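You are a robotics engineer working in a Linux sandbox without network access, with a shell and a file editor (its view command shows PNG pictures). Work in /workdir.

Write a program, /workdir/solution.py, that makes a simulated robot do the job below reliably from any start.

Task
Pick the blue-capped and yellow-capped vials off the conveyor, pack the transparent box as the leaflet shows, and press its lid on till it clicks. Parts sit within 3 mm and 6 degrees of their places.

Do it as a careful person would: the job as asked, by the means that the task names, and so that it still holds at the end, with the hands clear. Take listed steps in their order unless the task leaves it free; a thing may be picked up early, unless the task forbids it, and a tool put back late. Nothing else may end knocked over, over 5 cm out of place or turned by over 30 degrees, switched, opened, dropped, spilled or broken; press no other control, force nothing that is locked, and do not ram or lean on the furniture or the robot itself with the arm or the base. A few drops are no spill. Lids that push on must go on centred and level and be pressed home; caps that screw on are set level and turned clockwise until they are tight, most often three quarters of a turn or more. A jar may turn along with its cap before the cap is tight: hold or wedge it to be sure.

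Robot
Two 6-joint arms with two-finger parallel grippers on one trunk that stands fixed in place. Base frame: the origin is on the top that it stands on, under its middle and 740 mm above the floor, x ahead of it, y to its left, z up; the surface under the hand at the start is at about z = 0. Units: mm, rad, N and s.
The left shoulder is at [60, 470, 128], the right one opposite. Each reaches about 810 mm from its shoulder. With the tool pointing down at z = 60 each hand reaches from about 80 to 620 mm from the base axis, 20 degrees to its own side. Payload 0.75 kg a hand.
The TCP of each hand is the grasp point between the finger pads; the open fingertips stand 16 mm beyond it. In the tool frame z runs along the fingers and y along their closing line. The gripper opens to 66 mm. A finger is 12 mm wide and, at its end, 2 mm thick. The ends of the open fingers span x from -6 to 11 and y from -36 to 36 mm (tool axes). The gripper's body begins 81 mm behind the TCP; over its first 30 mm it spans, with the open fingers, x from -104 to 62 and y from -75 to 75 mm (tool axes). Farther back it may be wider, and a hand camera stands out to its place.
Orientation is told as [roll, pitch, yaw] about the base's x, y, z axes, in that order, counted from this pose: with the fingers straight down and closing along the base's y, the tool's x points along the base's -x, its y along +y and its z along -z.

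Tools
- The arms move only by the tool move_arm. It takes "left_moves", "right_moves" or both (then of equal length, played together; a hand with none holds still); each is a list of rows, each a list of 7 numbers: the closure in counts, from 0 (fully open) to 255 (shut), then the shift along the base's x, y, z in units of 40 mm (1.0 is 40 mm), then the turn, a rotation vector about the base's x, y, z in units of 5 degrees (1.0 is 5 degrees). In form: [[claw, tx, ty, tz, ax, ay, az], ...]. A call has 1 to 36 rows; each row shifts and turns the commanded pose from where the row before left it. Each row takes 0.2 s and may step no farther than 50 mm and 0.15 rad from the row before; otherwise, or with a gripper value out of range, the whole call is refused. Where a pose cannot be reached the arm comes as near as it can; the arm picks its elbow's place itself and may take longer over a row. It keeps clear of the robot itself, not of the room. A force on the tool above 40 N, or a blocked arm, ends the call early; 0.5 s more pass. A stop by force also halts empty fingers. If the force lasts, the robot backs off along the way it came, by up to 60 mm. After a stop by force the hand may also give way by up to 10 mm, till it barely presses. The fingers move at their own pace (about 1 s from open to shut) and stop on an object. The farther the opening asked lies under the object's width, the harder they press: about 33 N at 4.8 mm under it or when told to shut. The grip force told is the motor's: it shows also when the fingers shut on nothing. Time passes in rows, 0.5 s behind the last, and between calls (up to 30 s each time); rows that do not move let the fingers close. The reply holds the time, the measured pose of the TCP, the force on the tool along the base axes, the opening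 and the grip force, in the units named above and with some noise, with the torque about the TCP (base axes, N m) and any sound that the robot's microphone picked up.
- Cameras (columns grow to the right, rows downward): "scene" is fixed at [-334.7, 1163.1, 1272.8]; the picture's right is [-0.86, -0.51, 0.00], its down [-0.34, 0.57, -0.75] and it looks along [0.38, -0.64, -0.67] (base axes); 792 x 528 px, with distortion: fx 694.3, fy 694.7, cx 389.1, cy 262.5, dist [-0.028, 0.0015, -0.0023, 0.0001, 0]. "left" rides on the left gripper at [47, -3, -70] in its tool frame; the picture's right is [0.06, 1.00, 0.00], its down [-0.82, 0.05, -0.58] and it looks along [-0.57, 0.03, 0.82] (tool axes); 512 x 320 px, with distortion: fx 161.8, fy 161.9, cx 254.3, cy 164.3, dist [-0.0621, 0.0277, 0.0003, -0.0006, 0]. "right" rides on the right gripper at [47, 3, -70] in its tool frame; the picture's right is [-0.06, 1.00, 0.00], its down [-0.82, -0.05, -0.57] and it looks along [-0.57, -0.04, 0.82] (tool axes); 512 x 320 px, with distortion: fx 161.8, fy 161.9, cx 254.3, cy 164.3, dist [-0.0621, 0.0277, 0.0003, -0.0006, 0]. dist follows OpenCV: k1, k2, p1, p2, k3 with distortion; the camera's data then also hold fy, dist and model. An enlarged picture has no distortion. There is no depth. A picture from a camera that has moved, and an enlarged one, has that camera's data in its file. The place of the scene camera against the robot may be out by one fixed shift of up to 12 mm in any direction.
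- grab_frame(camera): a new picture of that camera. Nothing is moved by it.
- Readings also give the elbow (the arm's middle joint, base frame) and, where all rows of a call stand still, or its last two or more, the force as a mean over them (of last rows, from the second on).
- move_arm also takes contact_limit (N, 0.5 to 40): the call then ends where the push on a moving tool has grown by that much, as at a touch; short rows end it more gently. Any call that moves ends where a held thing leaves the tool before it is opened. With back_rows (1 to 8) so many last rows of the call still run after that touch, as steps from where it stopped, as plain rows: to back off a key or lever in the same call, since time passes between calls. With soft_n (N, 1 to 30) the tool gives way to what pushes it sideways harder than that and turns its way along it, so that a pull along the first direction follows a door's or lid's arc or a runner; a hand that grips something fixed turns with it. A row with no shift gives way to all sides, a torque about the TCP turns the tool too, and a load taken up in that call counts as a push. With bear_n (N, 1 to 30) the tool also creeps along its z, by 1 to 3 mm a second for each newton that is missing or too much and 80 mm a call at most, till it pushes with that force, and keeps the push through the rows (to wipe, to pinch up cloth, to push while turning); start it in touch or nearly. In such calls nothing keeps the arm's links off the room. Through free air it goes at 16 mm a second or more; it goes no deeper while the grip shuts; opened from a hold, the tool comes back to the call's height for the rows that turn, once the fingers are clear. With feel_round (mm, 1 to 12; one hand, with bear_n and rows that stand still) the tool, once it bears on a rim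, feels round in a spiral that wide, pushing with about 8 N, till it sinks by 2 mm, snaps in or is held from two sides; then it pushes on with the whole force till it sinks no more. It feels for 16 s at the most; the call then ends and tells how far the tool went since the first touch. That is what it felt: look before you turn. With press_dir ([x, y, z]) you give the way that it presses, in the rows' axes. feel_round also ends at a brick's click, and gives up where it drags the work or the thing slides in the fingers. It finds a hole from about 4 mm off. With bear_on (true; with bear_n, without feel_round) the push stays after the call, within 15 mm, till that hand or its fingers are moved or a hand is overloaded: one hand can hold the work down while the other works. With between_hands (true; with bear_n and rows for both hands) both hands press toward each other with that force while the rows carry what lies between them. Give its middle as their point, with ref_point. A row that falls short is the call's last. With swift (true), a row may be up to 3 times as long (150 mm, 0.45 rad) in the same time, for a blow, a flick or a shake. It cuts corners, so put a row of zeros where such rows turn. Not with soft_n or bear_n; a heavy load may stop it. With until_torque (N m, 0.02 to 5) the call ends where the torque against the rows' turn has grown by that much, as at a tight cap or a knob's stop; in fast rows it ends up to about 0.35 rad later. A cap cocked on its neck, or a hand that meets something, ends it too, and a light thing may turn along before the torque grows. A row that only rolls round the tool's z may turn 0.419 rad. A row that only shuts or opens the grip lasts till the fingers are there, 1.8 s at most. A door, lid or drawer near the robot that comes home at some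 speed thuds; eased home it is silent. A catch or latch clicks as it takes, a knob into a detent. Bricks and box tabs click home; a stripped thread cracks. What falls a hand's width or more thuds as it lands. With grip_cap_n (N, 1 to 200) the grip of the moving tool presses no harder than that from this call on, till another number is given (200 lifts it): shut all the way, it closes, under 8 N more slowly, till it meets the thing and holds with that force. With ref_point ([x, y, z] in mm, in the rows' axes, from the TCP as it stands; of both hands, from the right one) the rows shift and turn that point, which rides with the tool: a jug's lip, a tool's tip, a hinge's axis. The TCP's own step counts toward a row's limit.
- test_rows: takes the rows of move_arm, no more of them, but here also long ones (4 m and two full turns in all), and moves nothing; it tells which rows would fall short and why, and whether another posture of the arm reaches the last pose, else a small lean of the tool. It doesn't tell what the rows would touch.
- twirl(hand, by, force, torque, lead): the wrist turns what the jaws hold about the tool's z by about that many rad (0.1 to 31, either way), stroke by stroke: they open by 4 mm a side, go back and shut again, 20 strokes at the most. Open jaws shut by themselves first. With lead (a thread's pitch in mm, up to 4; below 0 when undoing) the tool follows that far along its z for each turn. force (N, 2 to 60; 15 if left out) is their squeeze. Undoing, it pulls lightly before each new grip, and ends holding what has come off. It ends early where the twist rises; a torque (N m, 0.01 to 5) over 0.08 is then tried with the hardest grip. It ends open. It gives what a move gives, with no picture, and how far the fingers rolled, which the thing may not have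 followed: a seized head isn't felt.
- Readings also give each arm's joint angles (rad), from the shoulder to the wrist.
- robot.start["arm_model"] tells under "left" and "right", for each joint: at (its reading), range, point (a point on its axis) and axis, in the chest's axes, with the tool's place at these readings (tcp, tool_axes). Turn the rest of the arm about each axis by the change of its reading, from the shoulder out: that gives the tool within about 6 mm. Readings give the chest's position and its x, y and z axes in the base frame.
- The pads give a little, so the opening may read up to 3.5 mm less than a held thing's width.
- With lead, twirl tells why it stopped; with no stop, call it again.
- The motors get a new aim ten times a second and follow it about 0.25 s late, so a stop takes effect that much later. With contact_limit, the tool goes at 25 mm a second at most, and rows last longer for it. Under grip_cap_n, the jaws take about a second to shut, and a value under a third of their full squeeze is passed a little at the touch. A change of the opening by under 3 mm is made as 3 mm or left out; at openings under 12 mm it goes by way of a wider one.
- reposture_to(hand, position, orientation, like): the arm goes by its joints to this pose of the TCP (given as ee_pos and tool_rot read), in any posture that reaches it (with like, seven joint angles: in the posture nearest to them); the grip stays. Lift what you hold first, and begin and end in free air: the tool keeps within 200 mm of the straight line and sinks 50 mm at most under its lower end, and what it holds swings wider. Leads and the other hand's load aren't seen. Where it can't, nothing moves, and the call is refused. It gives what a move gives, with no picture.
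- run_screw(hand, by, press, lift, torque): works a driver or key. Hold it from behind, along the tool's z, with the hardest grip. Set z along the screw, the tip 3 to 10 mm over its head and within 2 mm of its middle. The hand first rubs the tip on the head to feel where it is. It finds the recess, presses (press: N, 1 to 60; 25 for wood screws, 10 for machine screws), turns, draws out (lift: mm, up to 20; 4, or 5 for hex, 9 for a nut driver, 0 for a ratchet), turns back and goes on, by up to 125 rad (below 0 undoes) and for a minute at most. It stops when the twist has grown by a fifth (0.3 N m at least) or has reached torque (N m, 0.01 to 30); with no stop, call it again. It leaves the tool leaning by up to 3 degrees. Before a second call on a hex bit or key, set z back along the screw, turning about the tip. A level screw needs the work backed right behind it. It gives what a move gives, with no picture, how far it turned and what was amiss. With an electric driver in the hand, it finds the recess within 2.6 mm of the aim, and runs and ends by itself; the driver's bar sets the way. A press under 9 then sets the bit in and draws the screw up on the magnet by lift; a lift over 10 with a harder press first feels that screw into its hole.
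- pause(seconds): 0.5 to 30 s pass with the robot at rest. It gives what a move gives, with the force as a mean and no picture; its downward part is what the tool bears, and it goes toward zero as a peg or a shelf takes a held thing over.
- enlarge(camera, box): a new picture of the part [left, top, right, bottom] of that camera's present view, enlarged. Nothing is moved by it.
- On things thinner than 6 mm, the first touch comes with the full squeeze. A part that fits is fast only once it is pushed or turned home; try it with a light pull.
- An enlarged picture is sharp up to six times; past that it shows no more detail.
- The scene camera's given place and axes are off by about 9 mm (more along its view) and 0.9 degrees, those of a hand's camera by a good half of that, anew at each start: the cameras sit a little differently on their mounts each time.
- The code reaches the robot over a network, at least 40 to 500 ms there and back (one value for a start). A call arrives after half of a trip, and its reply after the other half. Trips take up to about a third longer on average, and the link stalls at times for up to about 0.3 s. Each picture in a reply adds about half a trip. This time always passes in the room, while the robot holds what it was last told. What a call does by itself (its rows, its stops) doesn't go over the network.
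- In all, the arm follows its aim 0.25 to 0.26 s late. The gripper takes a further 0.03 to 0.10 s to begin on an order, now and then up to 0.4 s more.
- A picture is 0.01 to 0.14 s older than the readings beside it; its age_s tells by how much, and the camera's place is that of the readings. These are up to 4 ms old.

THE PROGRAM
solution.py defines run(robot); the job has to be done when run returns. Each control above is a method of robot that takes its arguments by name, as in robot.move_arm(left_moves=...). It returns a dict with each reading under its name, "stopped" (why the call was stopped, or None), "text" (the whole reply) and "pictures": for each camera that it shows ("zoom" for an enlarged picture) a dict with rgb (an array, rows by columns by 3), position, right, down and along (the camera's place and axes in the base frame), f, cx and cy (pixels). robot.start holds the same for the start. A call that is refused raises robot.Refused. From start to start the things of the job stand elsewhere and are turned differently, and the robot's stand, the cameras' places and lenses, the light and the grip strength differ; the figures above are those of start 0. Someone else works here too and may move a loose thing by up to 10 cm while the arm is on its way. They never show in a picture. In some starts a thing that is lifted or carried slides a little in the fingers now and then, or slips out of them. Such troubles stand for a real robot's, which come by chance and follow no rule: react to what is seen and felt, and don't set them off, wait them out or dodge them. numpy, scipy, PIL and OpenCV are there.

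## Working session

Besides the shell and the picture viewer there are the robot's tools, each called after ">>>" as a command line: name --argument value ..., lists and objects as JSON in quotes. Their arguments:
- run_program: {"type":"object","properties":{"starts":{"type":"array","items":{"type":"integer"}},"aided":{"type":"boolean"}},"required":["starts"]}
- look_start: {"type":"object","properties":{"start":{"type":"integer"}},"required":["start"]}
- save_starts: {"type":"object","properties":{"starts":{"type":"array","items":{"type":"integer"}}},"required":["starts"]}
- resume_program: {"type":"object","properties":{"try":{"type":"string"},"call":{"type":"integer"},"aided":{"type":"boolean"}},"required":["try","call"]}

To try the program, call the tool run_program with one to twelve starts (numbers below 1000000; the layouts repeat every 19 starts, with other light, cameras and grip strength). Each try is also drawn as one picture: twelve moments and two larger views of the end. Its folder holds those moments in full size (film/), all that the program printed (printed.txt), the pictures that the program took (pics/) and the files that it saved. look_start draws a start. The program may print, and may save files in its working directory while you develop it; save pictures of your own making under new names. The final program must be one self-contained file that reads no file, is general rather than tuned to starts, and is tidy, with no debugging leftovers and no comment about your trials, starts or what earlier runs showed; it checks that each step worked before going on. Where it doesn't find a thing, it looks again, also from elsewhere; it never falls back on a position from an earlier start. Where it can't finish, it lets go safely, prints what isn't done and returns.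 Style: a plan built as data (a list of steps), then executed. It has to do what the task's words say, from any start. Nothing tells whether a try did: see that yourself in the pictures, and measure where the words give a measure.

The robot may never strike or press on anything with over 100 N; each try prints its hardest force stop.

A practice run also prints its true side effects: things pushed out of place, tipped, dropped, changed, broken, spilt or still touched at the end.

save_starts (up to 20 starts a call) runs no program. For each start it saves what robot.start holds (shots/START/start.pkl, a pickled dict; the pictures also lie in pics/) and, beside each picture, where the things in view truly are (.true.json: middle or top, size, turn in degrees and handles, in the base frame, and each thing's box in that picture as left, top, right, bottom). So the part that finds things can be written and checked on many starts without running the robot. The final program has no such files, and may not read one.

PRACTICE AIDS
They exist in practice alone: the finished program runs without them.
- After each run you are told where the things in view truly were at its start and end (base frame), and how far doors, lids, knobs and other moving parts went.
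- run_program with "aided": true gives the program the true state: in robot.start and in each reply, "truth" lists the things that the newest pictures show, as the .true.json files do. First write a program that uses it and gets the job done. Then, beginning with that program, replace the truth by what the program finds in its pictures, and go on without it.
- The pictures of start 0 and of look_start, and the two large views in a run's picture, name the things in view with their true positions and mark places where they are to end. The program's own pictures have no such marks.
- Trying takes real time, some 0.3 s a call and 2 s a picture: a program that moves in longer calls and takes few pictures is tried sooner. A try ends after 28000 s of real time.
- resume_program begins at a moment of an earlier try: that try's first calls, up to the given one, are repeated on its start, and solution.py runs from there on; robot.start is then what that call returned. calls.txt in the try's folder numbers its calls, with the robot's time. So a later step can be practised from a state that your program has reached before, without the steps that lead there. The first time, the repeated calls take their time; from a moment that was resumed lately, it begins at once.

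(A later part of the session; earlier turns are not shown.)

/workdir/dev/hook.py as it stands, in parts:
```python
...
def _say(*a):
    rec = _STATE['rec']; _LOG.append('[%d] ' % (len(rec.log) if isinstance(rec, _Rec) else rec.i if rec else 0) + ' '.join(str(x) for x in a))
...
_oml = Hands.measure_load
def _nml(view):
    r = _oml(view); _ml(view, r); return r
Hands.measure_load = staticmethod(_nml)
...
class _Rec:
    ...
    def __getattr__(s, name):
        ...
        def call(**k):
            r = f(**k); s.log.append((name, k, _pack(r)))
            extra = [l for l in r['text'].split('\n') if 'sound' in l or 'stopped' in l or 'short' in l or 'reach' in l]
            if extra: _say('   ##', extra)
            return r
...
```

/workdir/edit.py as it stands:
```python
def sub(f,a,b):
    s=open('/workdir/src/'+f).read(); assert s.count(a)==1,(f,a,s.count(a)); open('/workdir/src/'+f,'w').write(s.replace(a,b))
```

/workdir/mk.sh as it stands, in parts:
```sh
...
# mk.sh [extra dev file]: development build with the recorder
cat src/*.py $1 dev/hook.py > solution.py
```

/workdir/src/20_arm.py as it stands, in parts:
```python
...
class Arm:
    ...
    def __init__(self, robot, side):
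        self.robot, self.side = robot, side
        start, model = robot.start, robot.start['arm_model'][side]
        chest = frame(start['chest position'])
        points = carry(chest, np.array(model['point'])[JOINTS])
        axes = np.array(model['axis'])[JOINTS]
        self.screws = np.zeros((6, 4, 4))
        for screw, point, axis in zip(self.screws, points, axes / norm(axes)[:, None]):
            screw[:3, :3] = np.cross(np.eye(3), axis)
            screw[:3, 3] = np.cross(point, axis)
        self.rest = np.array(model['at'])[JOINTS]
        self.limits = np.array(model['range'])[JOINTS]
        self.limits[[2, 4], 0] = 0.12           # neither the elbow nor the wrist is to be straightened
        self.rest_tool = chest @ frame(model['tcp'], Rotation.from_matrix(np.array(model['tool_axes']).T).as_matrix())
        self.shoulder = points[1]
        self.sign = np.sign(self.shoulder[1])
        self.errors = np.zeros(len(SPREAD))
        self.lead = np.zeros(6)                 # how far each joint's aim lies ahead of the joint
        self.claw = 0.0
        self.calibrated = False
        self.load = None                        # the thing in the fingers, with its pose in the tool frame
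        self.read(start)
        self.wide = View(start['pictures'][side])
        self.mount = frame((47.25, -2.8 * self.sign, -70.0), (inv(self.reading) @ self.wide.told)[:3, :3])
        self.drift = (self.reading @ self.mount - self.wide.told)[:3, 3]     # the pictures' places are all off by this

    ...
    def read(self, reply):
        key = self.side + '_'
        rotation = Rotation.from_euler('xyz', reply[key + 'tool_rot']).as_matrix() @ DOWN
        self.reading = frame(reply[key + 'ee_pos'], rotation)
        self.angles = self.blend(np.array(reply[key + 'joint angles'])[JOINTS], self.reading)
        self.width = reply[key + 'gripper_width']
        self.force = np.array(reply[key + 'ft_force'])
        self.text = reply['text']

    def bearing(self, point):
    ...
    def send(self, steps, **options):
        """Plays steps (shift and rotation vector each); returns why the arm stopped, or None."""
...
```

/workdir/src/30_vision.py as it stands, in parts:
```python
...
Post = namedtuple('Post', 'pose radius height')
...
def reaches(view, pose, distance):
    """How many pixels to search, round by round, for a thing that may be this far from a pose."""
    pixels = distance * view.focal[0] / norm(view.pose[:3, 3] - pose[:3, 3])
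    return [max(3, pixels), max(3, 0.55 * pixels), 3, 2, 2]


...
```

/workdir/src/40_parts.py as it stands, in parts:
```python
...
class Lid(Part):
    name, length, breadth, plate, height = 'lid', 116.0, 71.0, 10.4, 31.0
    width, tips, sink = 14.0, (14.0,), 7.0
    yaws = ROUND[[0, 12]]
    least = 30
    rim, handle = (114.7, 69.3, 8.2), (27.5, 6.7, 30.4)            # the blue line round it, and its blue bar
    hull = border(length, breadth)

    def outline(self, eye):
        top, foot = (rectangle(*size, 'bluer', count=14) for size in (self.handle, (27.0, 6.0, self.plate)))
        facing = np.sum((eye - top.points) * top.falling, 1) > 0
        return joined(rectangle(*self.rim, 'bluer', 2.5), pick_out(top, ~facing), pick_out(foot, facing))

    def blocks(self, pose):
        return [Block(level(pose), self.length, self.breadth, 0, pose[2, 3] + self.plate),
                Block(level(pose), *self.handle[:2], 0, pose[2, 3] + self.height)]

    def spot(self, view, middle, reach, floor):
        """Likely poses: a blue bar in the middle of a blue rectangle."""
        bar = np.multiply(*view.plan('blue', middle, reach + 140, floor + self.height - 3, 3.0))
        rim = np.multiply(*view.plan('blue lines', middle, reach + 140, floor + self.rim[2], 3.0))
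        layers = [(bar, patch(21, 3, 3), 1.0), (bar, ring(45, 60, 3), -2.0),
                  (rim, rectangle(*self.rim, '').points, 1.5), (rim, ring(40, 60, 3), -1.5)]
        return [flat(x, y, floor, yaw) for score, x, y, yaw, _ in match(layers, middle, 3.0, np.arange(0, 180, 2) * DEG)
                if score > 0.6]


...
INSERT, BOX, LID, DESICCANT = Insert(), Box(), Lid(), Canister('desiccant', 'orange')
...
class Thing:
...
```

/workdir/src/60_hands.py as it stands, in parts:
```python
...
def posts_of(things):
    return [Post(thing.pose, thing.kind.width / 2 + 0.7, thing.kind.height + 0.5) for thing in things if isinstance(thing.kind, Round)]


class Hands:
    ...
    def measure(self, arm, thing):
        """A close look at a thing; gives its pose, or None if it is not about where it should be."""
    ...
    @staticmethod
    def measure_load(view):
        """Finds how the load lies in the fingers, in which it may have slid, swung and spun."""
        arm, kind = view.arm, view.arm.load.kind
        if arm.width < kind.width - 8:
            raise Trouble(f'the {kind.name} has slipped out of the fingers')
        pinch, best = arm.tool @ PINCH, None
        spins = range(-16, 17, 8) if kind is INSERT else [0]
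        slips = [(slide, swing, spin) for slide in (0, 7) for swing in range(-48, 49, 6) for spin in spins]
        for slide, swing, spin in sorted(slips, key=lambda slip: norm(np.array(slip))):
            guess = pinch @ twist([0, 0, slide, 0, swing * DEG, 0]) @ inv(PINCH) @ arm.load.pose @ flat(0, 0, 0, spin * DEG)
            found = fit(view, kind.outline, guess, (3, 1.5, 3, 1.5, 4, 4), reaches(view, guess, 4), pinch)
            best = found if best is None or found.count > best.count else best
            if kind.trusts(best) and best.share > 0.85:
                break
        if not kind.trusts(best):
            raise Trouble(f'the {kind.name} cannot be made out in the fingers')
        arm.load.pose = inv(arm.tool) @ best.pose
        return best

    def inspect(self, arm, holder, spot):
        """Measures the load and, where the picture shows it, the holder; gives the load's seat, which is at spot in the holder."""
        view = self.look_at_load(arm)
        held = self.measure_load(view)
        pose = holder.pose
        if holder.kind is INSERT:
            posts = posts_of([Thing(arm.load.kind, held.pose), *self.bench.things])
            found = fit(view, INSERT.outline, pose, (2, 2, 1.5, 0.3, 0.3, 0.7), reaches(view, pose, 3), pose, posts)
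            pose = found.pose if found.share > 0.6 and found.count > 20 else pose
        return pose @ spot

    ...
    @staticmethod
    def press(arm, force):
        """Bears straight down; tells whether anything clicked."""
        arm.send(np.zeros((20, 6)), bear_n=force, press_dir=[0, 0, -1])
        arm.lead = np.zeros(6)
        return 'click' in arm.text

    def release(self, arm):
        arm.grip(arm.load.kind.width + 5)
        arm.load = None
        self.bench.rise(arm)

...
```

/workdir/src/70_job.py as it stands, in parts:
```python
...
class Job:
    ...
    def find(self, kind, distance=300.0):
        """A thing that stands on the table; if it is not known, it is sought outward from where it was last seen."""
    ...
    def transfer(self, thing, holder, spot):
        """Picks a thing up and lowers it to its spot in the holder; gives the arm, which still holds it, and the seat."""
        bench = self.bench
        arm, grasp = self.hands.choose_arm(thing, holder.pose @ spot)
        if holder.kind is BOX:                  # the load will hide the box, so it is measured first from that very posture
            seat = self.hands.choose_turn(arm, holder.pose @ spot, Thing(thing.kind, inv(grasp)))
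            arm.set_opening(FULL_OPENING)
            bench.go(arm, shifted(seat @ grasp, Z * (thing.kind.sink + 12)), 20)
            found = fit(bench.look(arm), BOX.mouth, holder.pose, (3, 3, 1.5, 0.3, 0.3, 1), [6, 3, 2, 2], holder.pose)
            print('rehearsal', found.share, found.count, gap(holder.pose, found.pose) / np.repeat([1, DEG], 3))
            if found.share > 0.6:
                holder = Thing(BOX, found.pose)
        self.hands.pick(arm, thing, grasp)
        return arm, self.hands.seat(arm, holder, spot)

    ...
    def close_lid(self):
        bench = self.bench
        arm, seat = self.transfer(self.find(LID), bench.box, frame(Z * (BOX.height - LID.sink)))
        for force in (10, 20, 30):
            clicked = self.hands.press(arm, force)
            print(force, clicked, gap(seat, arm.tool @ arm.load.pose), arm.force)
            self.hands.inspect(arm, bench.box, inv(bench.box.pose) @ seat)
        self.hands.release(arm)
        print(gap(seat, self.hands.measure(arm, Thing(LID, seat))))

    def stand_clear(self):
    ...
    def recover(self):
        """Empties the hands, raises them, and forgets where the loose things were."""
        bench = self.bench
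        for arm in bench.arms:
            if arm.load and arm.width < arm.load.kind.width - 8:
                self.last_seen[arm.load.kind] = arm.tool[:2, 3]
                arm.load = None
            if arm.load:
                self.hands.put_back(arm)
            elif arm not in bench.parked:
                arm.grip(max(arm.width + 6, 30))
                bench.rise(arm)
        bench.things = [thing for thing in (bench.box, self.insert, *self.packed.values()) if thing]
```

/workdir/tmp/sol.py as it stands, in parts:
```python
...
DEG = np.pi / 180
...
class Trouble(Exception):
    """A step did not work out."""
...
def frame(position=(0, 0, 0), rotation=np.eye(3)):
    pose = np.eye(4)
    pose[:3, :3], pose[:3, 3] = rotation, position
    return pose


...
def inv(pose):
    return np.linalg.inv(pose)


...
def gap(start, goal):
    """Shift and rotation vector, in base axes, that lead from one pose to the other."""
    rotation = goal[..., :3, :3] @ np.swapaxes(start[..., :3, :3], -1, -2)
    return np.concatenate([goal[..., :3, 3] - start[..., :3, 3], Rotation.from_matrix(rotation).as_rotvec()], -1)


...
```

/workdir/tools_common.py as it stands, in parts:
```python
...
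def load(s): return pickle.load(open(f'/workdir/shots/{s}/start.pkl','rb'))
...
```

```bash
cd /workdir && for s in 7 18; do sed -n '/press the lid/,$p' runs/021_start$s/log.txt | cut -c1-220; done; grep -h "##" runs/021_*/log.txt | cut -c1-250; python - <<'E'
import pickle,numpy as np
st,log=pickle.load(open('/workdir/runs/021_start7/rec.pkl','rb'))
for i,(n,k,r) in enumerate(log):
    if 'bear_n' in k: print(i+1,r['text'][:1500]); print()
E
```

```text
[129] STEP 5 press the lid on till it clicks
[131] found lid [ 206.46 -273.58    0.  ] 8
[131] grasp right lid [ 206.46 -273.58    0.  ] -> [178.01 -26.24  55.  ] cost 0.5 lean 0 z 30.0
[137]   measured [-0.57 -0.11  0.23 -0.23 -0.16  0.05]
[139]     nudge miss [ 1.25  1.75 -0.09 -0.01 -0.1   0.12] z 21.1 F [-3.6 -6.4 -0.7]
[142]   drawn to [ 165.89 -263.69    0.23] -2 [ 4.9  7.5 -3.7]
[144]   load at pinch x,y 1.33 0.39 height 20.6 swing -0.0 roll -0.1 share 0.96 n 48 w 13.2
[144]   picked width 13.2 held [ 1.34  0.41 20.57]
[147]   load at pinch x,y 1.45 0.02 height 20.9 swing 0.1 roll -0.1 share 0.88 n 44 w 13.2
[147]   inspect off [-1.74 -3.93 24.92 -0.67  0.34 -0.08] seat vs mark [0. 0. 0.]
[148]     nudge miss [-0.59  0.59  4.44  0.45 -0.    0.14] z 77.6 F [ 0.2 -0.3  1.9]
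[149]   load at pinch x,y 1.60 -0.32 height 20.9 swing 0.1 roll -0.2 share 0.88 n 45 w 13.2
[149]   inspect off [-0.3   0.44 22.38  0.44  0.14  0.09] seat vs mark [0. 0. 0.]
[150]     nudge miss [-0.29 -0.48  0.81  0.17 -0.32  0.25] z 69.0 F [-0.8  1.9  2.5]
[151]     nudge miss [-0.69 -0.55 -0.06 -0.11  0.08  0.04] z 66.6 F [-2.5 -9.8 -1.6]
[152]     nudge miss [-0.58 -0.19 -1.28 -0.21  0.1  -0.13] z 63.9 F [-1.4 -0.1  1.4]
[153]     nudge miss [ 0.66  0.43  1.75 -0.03  0.04  0.05] z 57.9 F [-0.9  1.8  6.2]
[154]   load at pinch x,y 1.79 -0.12 height 21.0 swing 0.2 roll -0.1 share 0.92 n 47 w 13.2
[154]   inspect off [ 0.5   0.29  2.67  0.11 -0.04 -0.06] seat vs mark [0. 0. 0.]
[155]     nudge miss [ 0.51  0.36  2.03  0.15 -0.05 -0.06] z 57.7 F [1.6 0.1 8.8]
[156]     nudge miss [ 0.51  0.36  2.03  0.15 -0.05 -0.06] z 57.7 F [ 1.1  0.3 10. ]
[157]     nudge miss [ 0.42  0.4   2.16  0.19 -0.05 -0.05] z 57.8 F [ 2.4  5.1 10.9]
[159]   load at pinch x,y 1.72 -0.10 height 20.7 swing 0.0 roll -0.2 share 0.90 n 46 w 13.2
[159]   inspect off [ 0.43  0.43  2.74  0.13 -0.09 -0.08] seat vs mark [0. 0. 0.]
[161]   load at pinch x,y 1.82 -0.23 height 20.8 swing -0.3 roll -0.3 share 0.86 n 44 w 13.2
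[161]   inspect off [ 0.41 -0.12  1.47  0.24 -0.09  0.  ] seat vs mark [0. 0. 0.]
[163]   load at pinch x,y 1.74 -0.16 height 20.5 swing -1.0 roll -0.5 share 0.86 n 44 w 13.2
[163]   inspect off [ 0.39  0.01  1.53  0.32 -0.09  0.02] seat vs mark [0. 0. 0.]
[164]    ## ['stopped in row 2 (right hand): the force on the tool passed its limit at 40 N (the readings are from after the stop); the commanded pose is now the measured one']
[166]   measured [-0.69 -0.02  1.57 -0.07 -0.35  0.23]
[166] STEP 6 take the hands clear
[116] STEP 5 press the lid on till it clicks
[119] found lid [ 262.35 -341.67    0.  ] 150
[119] grasp right lid [ 262.35 -341.67    0.  ] -> [273.34 -25.69  55.  ] cost 1.5 lean 5 z 30.8
[125]   measured [-0.45  1.38  0.12  0.13  0.12 -0.05]
[129]   drawn to [ 241.9  -340.29    0.12] 150 [ 9.   4.5 -5.1]
[131]   load at pinch x,y -0.24 0.16 height 21.1 swing -5.2 roll -0.0 share 0.98 n 49 w 13.2
[131]   picked width 13.2 held [ 1.66  0.17 20.98]
[134]   load at pinch x,y 0.16 0.17 height 21.3 swing -5.3 roll 0.3 share 1.00 n 49 w 13.2
[134]   inspect off [-0.02 -1.86 31.11 -0.46 -0.15 -0.03] seat vs mark [0. 0. 0.]
[135]     nudge miss [-0.98  0.17 -0.7   0.03 -0.19 -0.07] z 73.2 F [0.8 2.6 4.5]
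[136]   load at pinch x,y 0.44 0.06 height 21.1 swing -5.3 roll 0.4 share 0.98 n 49 w 13.2
[136]   inspect off [-0.86 -0.14 17.39 -0.04 -0.24 -0.1 ] seat vs mark [0. 0. 0.]
[137]     nudge miss [-0.02 -0.53 -0.06 -0.04 -0.26 -0.13] z 68.8 F [0.4 2.5 4.2]
[138]     nudge miss [-0.07  0.48 -0.05  0.12  0.22 -0.15] z 67.3 F [ -4.3 -10.   -1.8]
[139]     nudge miss [ 0.29 -0.51 -1.04  0.    0.1   0.14] z 64.8 F [1.5 3.6 2.8]
[140]     nudge miss [1.05 0.3  2.2  0.16 0.01 0.04] z 59.1 F [1.3 1.9 3.4]
[141]   load at pinch x,y 0.22 0.51 height 21.6 swing -5.3 roll 0.4 share 1.00 n 50 w 13.2
[141]   inspect off [0.59 0.55 2.81 0.19 0.03 0.15] seat vs mark [0. 0. 0.]
[142]     nudge miss [ 0.71  0.31  1.45  0.12 -0.06  0.21] z 57.8 F [1.5 2.  5. ]
[144]   load at pinch x,y 0.06 0.36 height 21.2 swing -5.8 roll 0.6 share 0.98 n 49 w 13.2
[144]   inspect off [ 0.82  0.82  1.8   0.02 -0.43  0.17] seat vs mark [0. 0. 0.]
[146]   load at pinch x,y 0.29 0.25 height 21.3 swing -6.3 roll 0.3 share 0.98 n 49 w 13.2
[146]   inspect off [ 0.77  0.26  0.52 -0.01 -0.45  0.14] seat vs mark [0. 0. 0.]
[148]   load at pinch x,y 0.67 0.24 height 20.3 swing -6.8 roll -0.0 share 0.98 n 48 w 13.2
[148]   inspect off [ 0.79  0.09  0.77 -0.05 -0.42  0.1 ] seat vs mark [0. 0. 0.]
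[149]    ## ['stopped in row 1 (right hand): the force on the tool passed its limit at 40 N (the readings are from after the stop); the commanded pose is now the measured one']
[152]   measured [ 0.15 -0.11  0.7  -0.1  -0.41  0.45]
[152] STEP 6 take the hands clear
[148]    ## ['stopped in row 20 (right hand): the force on the tool passed its limit at 42 N (the readings are from after the stop); the commanded pose is now the measured one']
[146]    ## ['stopped in row 20 (right hand): the force on the tool passed its limit at 40 N (the readings are from after the stop); the commanded pose is now the measured one']
[149]    ## ['stopped in row 1 (right hand): the force on the tool passed its limit at 40 N (the readings are from after the stop); the commanded pose is now the measured one']
[164]    ## ['stopped in row 2 (right hand): the force on the tool passed its limit at 40 N (the readings are from after the stop); the commanded pose is now the measured one']
158 time: 355.9
left_ee_pos: [257.5, 454.8, 275.2]
left_tool_rot: [-0.031, 0.019, -0.084]
left_ft_force: [0.3, -0.3, -0.3]
left_mean force: [0.13, 0.01, 0.04]
left_ft_torque: [0.02, 0.0, 0.04]
left_gripper_width: 66.0
left_grip_force: 0.0
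left_joint angles: [0.045, -0.504, 0.0, 1.888, 0.03, 1.778, -0.033]
left_elbow: [-32.9, 474.2, 418.9]
right_ee_pos: [171.6, -20.9, 86.5]
right_tool_rot: [0.05, -0.019, 1.517]
right_ft_force: [2.7, 4.2, 12.0]
right_mean force: [2.14, 4.92, 12.4]
right_ft_torque: [-0.62, 0.15, 0.04]
right_gripper_width: 13.2
right_grip_force: 32.8
right_joint angles: [1.304, 0.417, 0.0, 1.468, 0.056, 1.251, -0.23]
right_elbow: [105.9, -299.7, 378.0]
right joints allow a turn about the tool's z of: [3.142, -2.793]
chest position: [-0.1, -0.3, 127.9]
chest axes: [[1.0, 0.0, 0.0001], [0.0, 1.0, 0.0], [-0.0001, 0.0, 1.0]]

160 time: 361.3
left_ee_pos: [257.5, 454.8, 275.2]
left_tool_rot: [-0.031, 0.019, -0.084]
left_ft_force: [1.0, -0.1, 0.1]
left_mean force: [0.24, -0.15, -0.1]
left_ft_torque: [0.01, 0.0, -0.02]
left_gripper_width: 66.0
left_grip_force: 0.1
left_joint angles: [0.045, -0.504, 0.0, 1.888, 0.03, 1.778, -0.033]
left_elbow: [-32.9, 474.2, 418.9]
right_ee_pos: [171.5, -21.5, 85.3]
right_tool_rot: [0.049, -0.028, 1.515]
right_ft_force: [-0.2, -4.2, 22.0]
right_mean force: [0.2, -2.71, 21.1]
right_ft_torque: [-0.76, 0.18, 0.03]
right_gripper_width: 13.2
right_grip_force: 33.0
right_joint angles: [1.304, 0.41, 0.0, 1.482, 0.056, 1.234, -0.23]
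right_elbow: [106.0, -301.9, 378.9]
right joints allow a turn about the tool's z of: [3.142, -2.793]
chest position: [-0.1, -0.3, 127.9]
chest axes: [[1.0, 0.0, 0.0001], [0.0, 1.0, 0.0], [-0.0001, 0.0, 1.0]]
heard: snap

162 time: 366.7
left_ee_pos: [257.5, 454.8, 275.3]
left_tool_rot: [-0.031, 0.019, -0.084]
left_ft_force: [-0.6, -0.3, -0.3]
left_mean force: [0.22, -0.01, 0.0]
left_ft_torque: [0.02, 0.03, -0.01]
left_gripper_width: 66.0
left_grip_force: 0.1
left_joint angles: [0.045, -0.504, 0.0, 1.888, 0.03, 1.778, -0.033]
left_elbow: [-32.9, 474.2, 418.9]
right_ee_pos: [171.6, -21.6, 85.1]
right_tool_rot: [0.045, -0.04, 1.515]
right_ft_force: [0.0, -6.4, 32.0]
right_mean force: [-0.97, -7.33, 31.53]
right_ft_torque: [-0.84, 0.18, 0.0]
right_gripper_width: 13.2
right_grip_force: 32.6
right_joint angles: [1.304, 0.401, 0.0, 1.496, 0.056, 1.215, -0.23]
right_elbow: [105.0, -304.0, 381.1]
right joints allow a turn about the tool's z of: [3.142, -2.793]
chest position: [-0.1, -0.3, 127.9]
chest axes: [[1.0, 0.0, 0.0002], [0.0, 1.0, 0.0], [-0.0002, 0.0, 1.0]]
```

View /workdir/runs/021_start7/film.png

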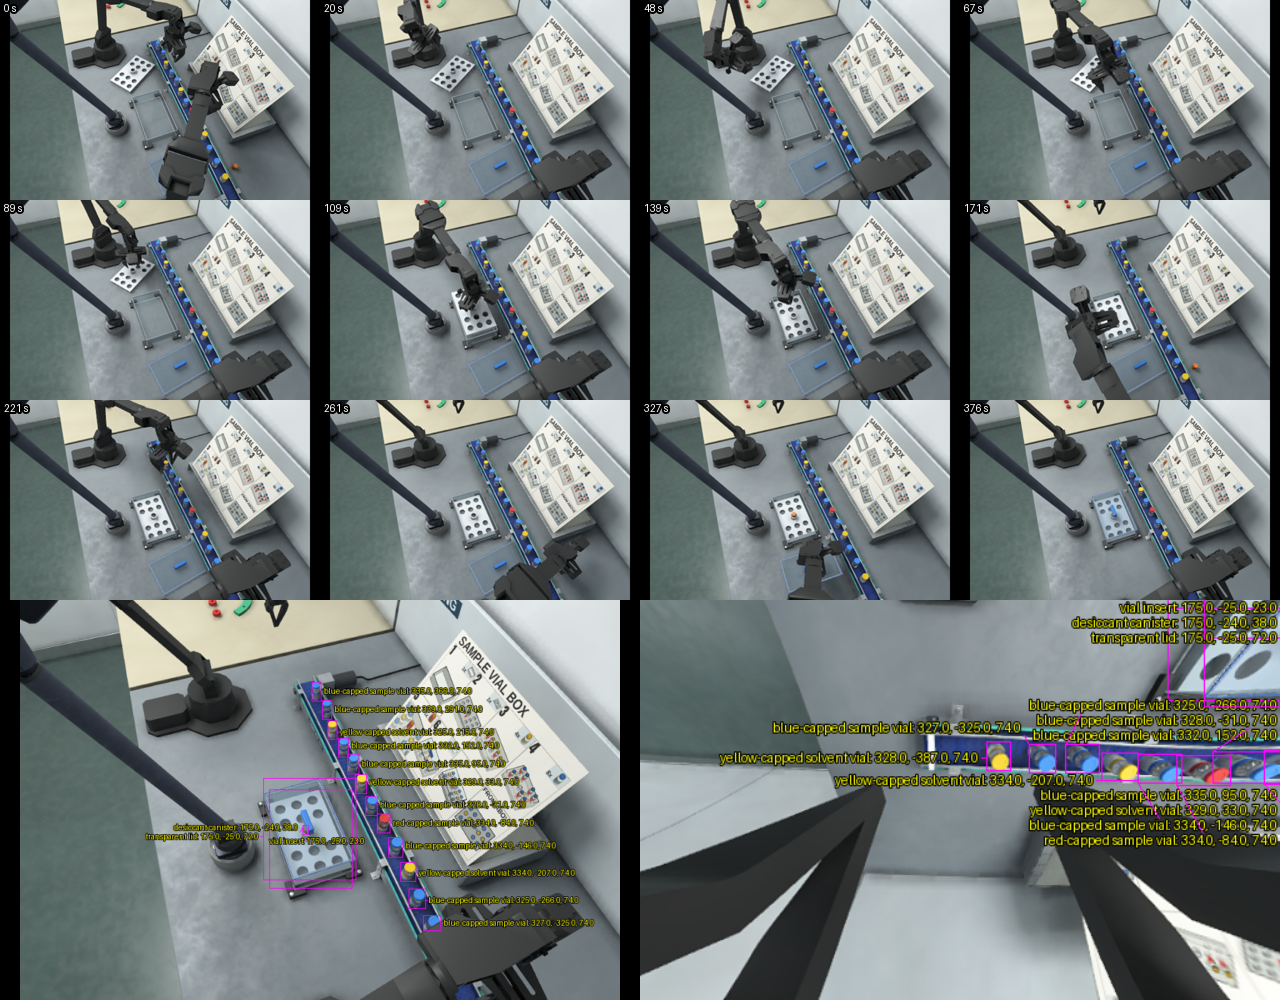

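```bash
cd /workdir && python - <<'E'
import pickle,numpy as np,glob
for d in sorted(glob.glob('runs/01[5-9]*')+glob.glob('runs/02*')):
    try: st,log=pickle.load(open(d+'/rec.pkl','rb'))
    except Exception as e: continue
    for i,(n,k,r) in enumerate(log):
        if 'heard' in r['text']: print(d,i+1,k.get('bear_n'),r.get('heard'),[l for l in r['text'].split('\n') if 'heard' in l])
print(log[-1][2].keys())
E
sed -n '/put the insert/,/STEP 3/p' runs/021_start18/log.txt | cut -c1-200 | head -20;  sed -n '/put the desic/,/STEP 5/p' runs/021_start13/log.txt | cut -c1-200; python st.py 021
```

```text
runs/021_start13 146 20 snap ['heard: snap']
runs/021_start15 144 20 snap ['heard: snap']
runs/021_start18 145 20 snap ['heard: snap']
runs/021_start2 170 20 snap ['heard: snap']
runs/021_start7 160 20 snap ['heard: snap']
dict_keys(['stopped', 'text', 'time', 'left_ee_pos', 'left_tool_rot', 'left_ft_force', 'left_ft_torque', 'left_gripper_width', 'left_grip_force', 'left_joint angles', 'left_elbow', 'right_ee_pos', 'right_tool_rot', 'right_ft_force', 'right_ft_torque', 'right_gripper_width', 'right_grip_force', 'right_joint angles', 'right_elbow', "right joints allow a turn about the tool's z of", 'chest position', 'chest axes', 'stops so far', 'pictures'])
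[30] STEP 2 put the insert into the box
[30] found insert [132.53 236.9    0.  ] 115
[30] grasp left insert [132.53 236.9    0.  ] -> [281.74 -22.39   4.  ] cost 0.8 lean 10 z 39.4
[36]   measured None
[36]   ! pick the insert is no longer where it was
[36] TROUBLE the insert is no longer where it was
[38] STEP 2 put the insert into the box
[40] found insert [228.23 257.2    0.  ] 115
[40] grasp left insert [228.23 257.2    0.  ] -> [281.74 -22.39   4.  ] cost 0.6 lean 10 z 39.4
[46]   measured [-0.16  0.25  0.32  0.   -0.14  0.05]
[49]   drawn to [228.07 257.45   0.32] 116 [-0.5  0.3  6.3]
[51]   load at pinch x,y -0.37 -0.28 height 29.5 swing -9.6 roll -0.1 share 1.00 n 131 w 29.0
[51]   picked width 29.0 held [ 4.53 -0.25 29.05]
[54]   load at pinch x,y -0.38 -0.37 height 29.4 swing -9.6 roll -0.1 share 1.00 n 131 w 29.0
[54]   inspect off [-0.31 -0.58 83.22  0.23  0.07  0.03] seat vs mark [0. 0. 0.]
[55]     nudge miss [-1.52  2.26 -2.56  0.42  0.14 -0.05] z 70.2 F [  4.5 -10.2   1. ]
[56]   load at pinch x,y -0.32 -0.21 height 29.8 swing -9.6 roll -0.1 share 1.00 n 131 w 29.0
[56]   inspect off [-1.37  2.36 66.1   0.43  0.1  -0.12] seat vs mark [0. 0. 0.]
[57]     nudge miss [ 0.38 -0.04 -1.22 -0.48 -0.02  0.06] z 66.6 F [  6.1 -12.4   1.6]
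[58]     nudge miss [ 0.39  0.11  0.28 -0.47 -0.02  0.06] z 66.6 F [ 3.  -5.9 -1.4]
[79] STEP 4 put the desiccant into the middle of the insert
[91] found desiccant [504.01  14.7    0.  ] -0
[91] grasp left desiccant [504.01  14.7    0.  ] -> [265.31  78.83  22.  ] cost 6.0 lean 30 z 42.6
[95]   measured [1.55 0.41 1.17 0.04 0.17 0.  ]
[100]   load at pinch x,y 0.53 0.03 height 32.0 swing -30.7 roll -0.2 share 0.97 n 62 w 18.0
[100]   picked width 18.0 held [16.88  0.13 27.53]
[104]   load at pinch x,y 0.61 0.23 height 32.7 swing -30.3 roll -0.1 share 1.00 n 67 w 18.0
[104]   inspect off [-2.24  0.84 46.05 -0.67 -0.   -0.26] seat vs mark [0.89 0.3  0.12]
[105]     nudge miss [ 0.73  0.36  0.93 -0.18 -0.16  0.09] z 54.1 F [ 1.5 -2.1  5. ]
[106]   load at pinch x,y 1.40 0.41 height 32.4 swing -30.0 roll 0.1 share 0.94 n 63 w 18.0
[106]   inspect off [ 0.46  0.51 31.97 -0.63 -0.21  0.22] seat vs mark [1.   0.59 0.01]
[107]     nudge miss [ 1.03 -0.33 -0.32 -0.04 -0.37 -0.05] z 47.7 F [-2.2  6.6  0.4]
[108]     nudge miss [-2.59  1.35 -1.4   0.34  0.5  -0.15] z 45.1 F [ 1.  -3.5  2.1]
[109]     nudge miss [ 0.46  1.12 -0.18  0.16 -0.05  0.49] z 44.8 F [-0.2  0.7  3. ]
[110]     nudge miss [ 0.01 -1.29  1.04 -0.07  0.04 -0.12] z 34.0 F [-0.2 -2.5  5.2]
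[111]   load at pinch x,y 4.69 0.36 height 32.0 swing -7.7 roll 1.1 share 0.77 n 50 w 18.0
[111]   inspect off [  3.04  -7.97  13.1  -19.84 -10.15   0.26] seat vs mark [ 2.08 -1.02  0.12]
[112]     nudge miss [-8.27  4.78 18.16 -1.52  1.62 -1.66] z 40.8 F [-2.1  8.5 -1.6]
[113]     nudge miss [-0.21 -1.35  0.5  -0.33  0.12 -0.13] z 23.1 F [-6.  12.9  1.1]
[116]   measured [ 2.47 -4.67 -0.13 -0.12  0.22 -0.  ]
[116] STEP 5 press the lid on till it clicks
== 021_start13
  30 l i c0.4 L0 z38.0 | (x0.9 y0.1 h28.1 s-0 r-0.4 0.99) w30.3 <0.6@82> 0.3 <0.6@69> 0.3 1.7 <1.6@49> 2.4[z+3] 2.2
  91 l d c6.0 L30 z42.6 | (x0.5 y0.0 h32.0 s-31 r-0.2 0.97) w18.0 <2.4@46> 0.8 <0.7@32> 1.1 2.9 1.2 1.3 (x4.7 y0.4 h32.0 s-8 r1.1 0.77) <8.5@13> 9.6[z+18] 1.4
 120 r l c9.4 L25 z32.5 | (x-0.2 y0.1 h21.9 s-25 r-0.0 1.00) w13.5 <4.0@23> 1.1 <0.9@18> 0.9 1.4[z+6] 0.9 0.4 <0.4@2> <1.3@2> <1.0@1>
      [148]    ## ['stopped in row 20 (right hand): the force on the tool passed its limit at 42 N (the readings are from after the stop); the commanded pose is now the measure
       (x6.0 y1.5 h14.0 s-28 r-0.3 0.98) <0.9@1>
== 021_start15
  37 l i c1.0 L0 z38.0 | (x-0.4 y-0.0 h28.2 s-0 r-0.1 0.97) w29.2 <2.2@81> 1.1 <1.2@70> 0.1 0.7 <0.6@49> 2.1[z+3] 0.9
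  88 l d c1.7 L10 z41.4 | (x-0.4 y-0.2 h32.4 s-10 r-0.5 1.00) w17.8 <0.4@45> 1.6 <1.7@30> 1.2 0.8 0.1 0.8 (x2.0 y0.8 h31.3 s2 r-1.1 0.86) <4.4@13> 0.7[z+5] 1.1[z+4] 1.2
 117 r l c9.0 L35 z32.6 | (x-1.7 y0.4 h24.2 s-34 r0.3 0.89) w13.3 <0.8@28> 1.2 <1.2@18> 2.1 1.2 1.6 0.4 <0.5@3> 0.9 0.8 0.8 <1.5@2> <0.9@1>
      [146]    ## ['stopped in row 20 (right hand): the force on the tool passed its limit at 40 N (the readings are from after the stop); the commanded pose is now the measure
       (x2.2 y0.5 h18.2 s-36 r0.4 0.77) <2.8@0>
== 021_start18
  30 l i c0.8 L10 z39.4 |
      [36] TROUBLE the insert is no longer where it was
      
  40 l i c0.6 L10 z39.4 | (x-0.4 y-0.3 h29.5 s-10 r-0.1 1.00) w29.0 <0.7@83> 2.7[z-3] <2.7@66> 0.4 0.4 0.7 1.1[z+4] <1.0@53> 2.2[z+8] 2.2[z+4] 1.5[z+5]
  91 r d c1.7 L10 z41.4 | 1.3 (x-0.3 y0.3 h31.2 s-10 r0.4 1.00) w18.0 <1.0@42> 0.1 <0.3@31> 1.1 0.8 1.0 0.8 (x-1.7 y-0.1 h34.7 s-4 r0.2 0.78) <4.5@10> 1.2 1.4 1.1
 119 r l c1.5 L5 z30.8 | (x-0.2 y0.2 h21.1 s-5 r-0.0 0.98) w13.2 <1.9@31> 1.0 <0.9@17> 0.5 0.5 0.6 1.1 <0.8@3> 0.8 <1.2@2> <0.8@1> <0.8@1>
      [149]    ## ['stopped in row 1 (right hand): the force on the tool passed its limit at 40 N (the readings are from after the stop); the commanded pose is now the measured
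      
== 021_start2
  30 l i c5.5 L30 z40.6 | (x-0.2 y0.1 h31.2 s-29 r-0.5 0.91) w27.9 <0.5@78> 0.9 <1.0@68> 2.4[z+5] 0.7 1.2[z-4] 0.9[z+9] <1.4@58> <1.5@86> 1.5[z+4] <1.6@73> 0.3[z+6] 1.0 <1.1@51> 2.0[z+5] 1.4
 116 r d c2.4 L0 z40.0 | (x-0.8 y0.6 h29.8 s0 r0.1 1.00) w18.1 (x0.1 y0.3 h31.7 s1 r-0.2 1.00) <2.5@46> 1.3 <1.6@32> 1.5 1.5 2.3 0.5 (x-0.1 y0.3 h33.3 s7 r0.3 0.89) <4.3@10> 0.9 1.1 1.6
 143 r l c0.6 L0 z30.0 | (x-0.2 y0.5 h21.4 s-0 r0.4 0.94) w13.1 <1.4@30> 0.5 <0.3@18> 0.4 0.9 0.7 0.4 <0.6@3> 0.8 0.8 <0.7@2> <0.7@1> <0.9@1>
== 021_start7
  30 l i c0.8 L5 z38.8 | (x-1.1 y-0.3 h28.4 s-5 r-0.0 1.00) w30.0 <3.9@74> 0.5 <0.1@69> 0.4 0.8 0.5 0.0[z+6] <0.2@55> 2.1[z+8] 1.0[z+5] 0.9[z+5]
 104 r d c1.7 L10 z41.4 | (x-0.2 y0.2 h29.6 s-10 r-0.3 1.00) w17.9 <3.7@43> 1.4 <1.5@30> 0.9 0.5 1.3 0.7 (x0.3 y-0.1 h31.3 s-0 r-0.6 0.86) <5.0@10> 1.7[z+5] 1.8[z+3] 2.4
 131 r l c0.5 L0 z30.0 | 2.2 (x1.3 y0.4 h20.6 s-0 r-0.1 0.96) w13.2 <4.3@25> 0.8[z+4] <0.5@22> 0.6 0.9 0.6 0.8 <0.6@3> 0.6 0.6 0.6 <0.6@3> <0.4@1> <0.4@2>
      [164]    ## ['stopped in row 2 (right hand): the force on the tool passed its limit at 40 N (the readings are from after the stop); the commanded pose is now the measured
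      
```

```bash
cd /workdir && python - <<'E'
from edit import sub
sub('40_parts.py',"width, tips, sink = 14.0, (14.0,), 7.0","width, tips, sink = 14.0, (14.0,), 6.0")
f='20_arm.py'
sub(f,"        self.text = reply['text']\n","        self.heard += str(reply.get('heard') or '')\n")
sub(f,"        self.load = None       ","        self.heard = ''\n        self.load = None       ")
f='60_hands.py'
sub(f,"""    return [Post(thing.pose, thing.kind.width / 2 + 0.7, thing.kind.height + 0.5) for thing in things if isinstance(thing.kind, Round)]
""","""    return [Post(thing.pose, thing.kind.width / 2 + 0.7, thing.kind.height + (-0.3 if thing.kind is INSERT else 0.5))
            for thing in things if thing.kind not in (BOX, LID)]
""")
sub(f,"def measure_load(view):","def measure_load(view, posts=()):")
sub(f,"reaches(view, guess, 4), pinch)","reaches(view, guess, 4), pinch, posts)")
sub(f,"        held = self.measure_load(view)\n","        held = self.measure_load(view, posts_of([holder]))\n")
sub(f,'''    def press(arm, force):
        """Bears straight down; tells whether anything clicked."""
        arm.send(np.zeros((20, 6)), bear_n=force, press_dir=[0, 0, -1])
        arm.lead = np.zeros(6)
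        return 'click' in arm.text
''','''    def press_home(arm):
        """Bears straight down, ever harder, till something clicks, and eases off; tells whether it did."""
        def bear(force):
            arm.send(np.zeros((15, 6)), bear_n=force, press_dir=[0, 0, -1])

        clicked = False
        for force in (12, 19, 24, 29):
            if not clicked:
                bear(force)
                clicked = 'snap' in arm.heard or 'click' in arm.heard
        bear(2)
        arm.lead = np.zeros(6)
        return clicked
''')
f='70_job.py'
sub(f,"""        arm, seat = self.transfer(self.find(LID), bench.box, frame(Z * (BOX.height - LID.sink)))
        for force in (10, 20, 30):
            clicked = self.hands.press(arm, force)
            print(force, clicked, gap(seat, arm.tool @ arm.load.pose), arm.force)
            self.hands.inspect(arm, bench.box, inv(bench.box.pose) @ seat)
        self.hands.release(arm)
        print(gap(seat, self.hands.measure(arm, Thing(LID, seat))))
""","""        for arm in bench.arms:
            arm.heard = ''
        arm, seat = self.transfer(self.find(LID), bench.box, frame(Z * (BOX.height - LID.sink)))
        if not self.hands.press_home(arm):
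            raise Trouble('the lid does not click')
        bench.things.append(Thing(LID, seat))
        self.hands.release(arm)
""")
sub(f,"            print('rehearsal', found.share, found.count, gap(holder.pose, found.pose) / np.repeat([1, DEG], 3))\n","")
s=open('dev/hook.py').read()
s=s.replace("def _nml(view):\n    r = _oml(view)","def _nml(view, *a):\n    r = _oml(view, *a)").replace("'sound' in l","'heard' in l")
s=s.replace("extra = [l","if 'bear_n' in k: _say('  bear', k['bear_n'], r['left_ft_force'], r['right_ft_force'])\n            extra = [l")
open('dev/hook.py','w').write(s)
E
./mk.sh
```

```text
(no output)
```

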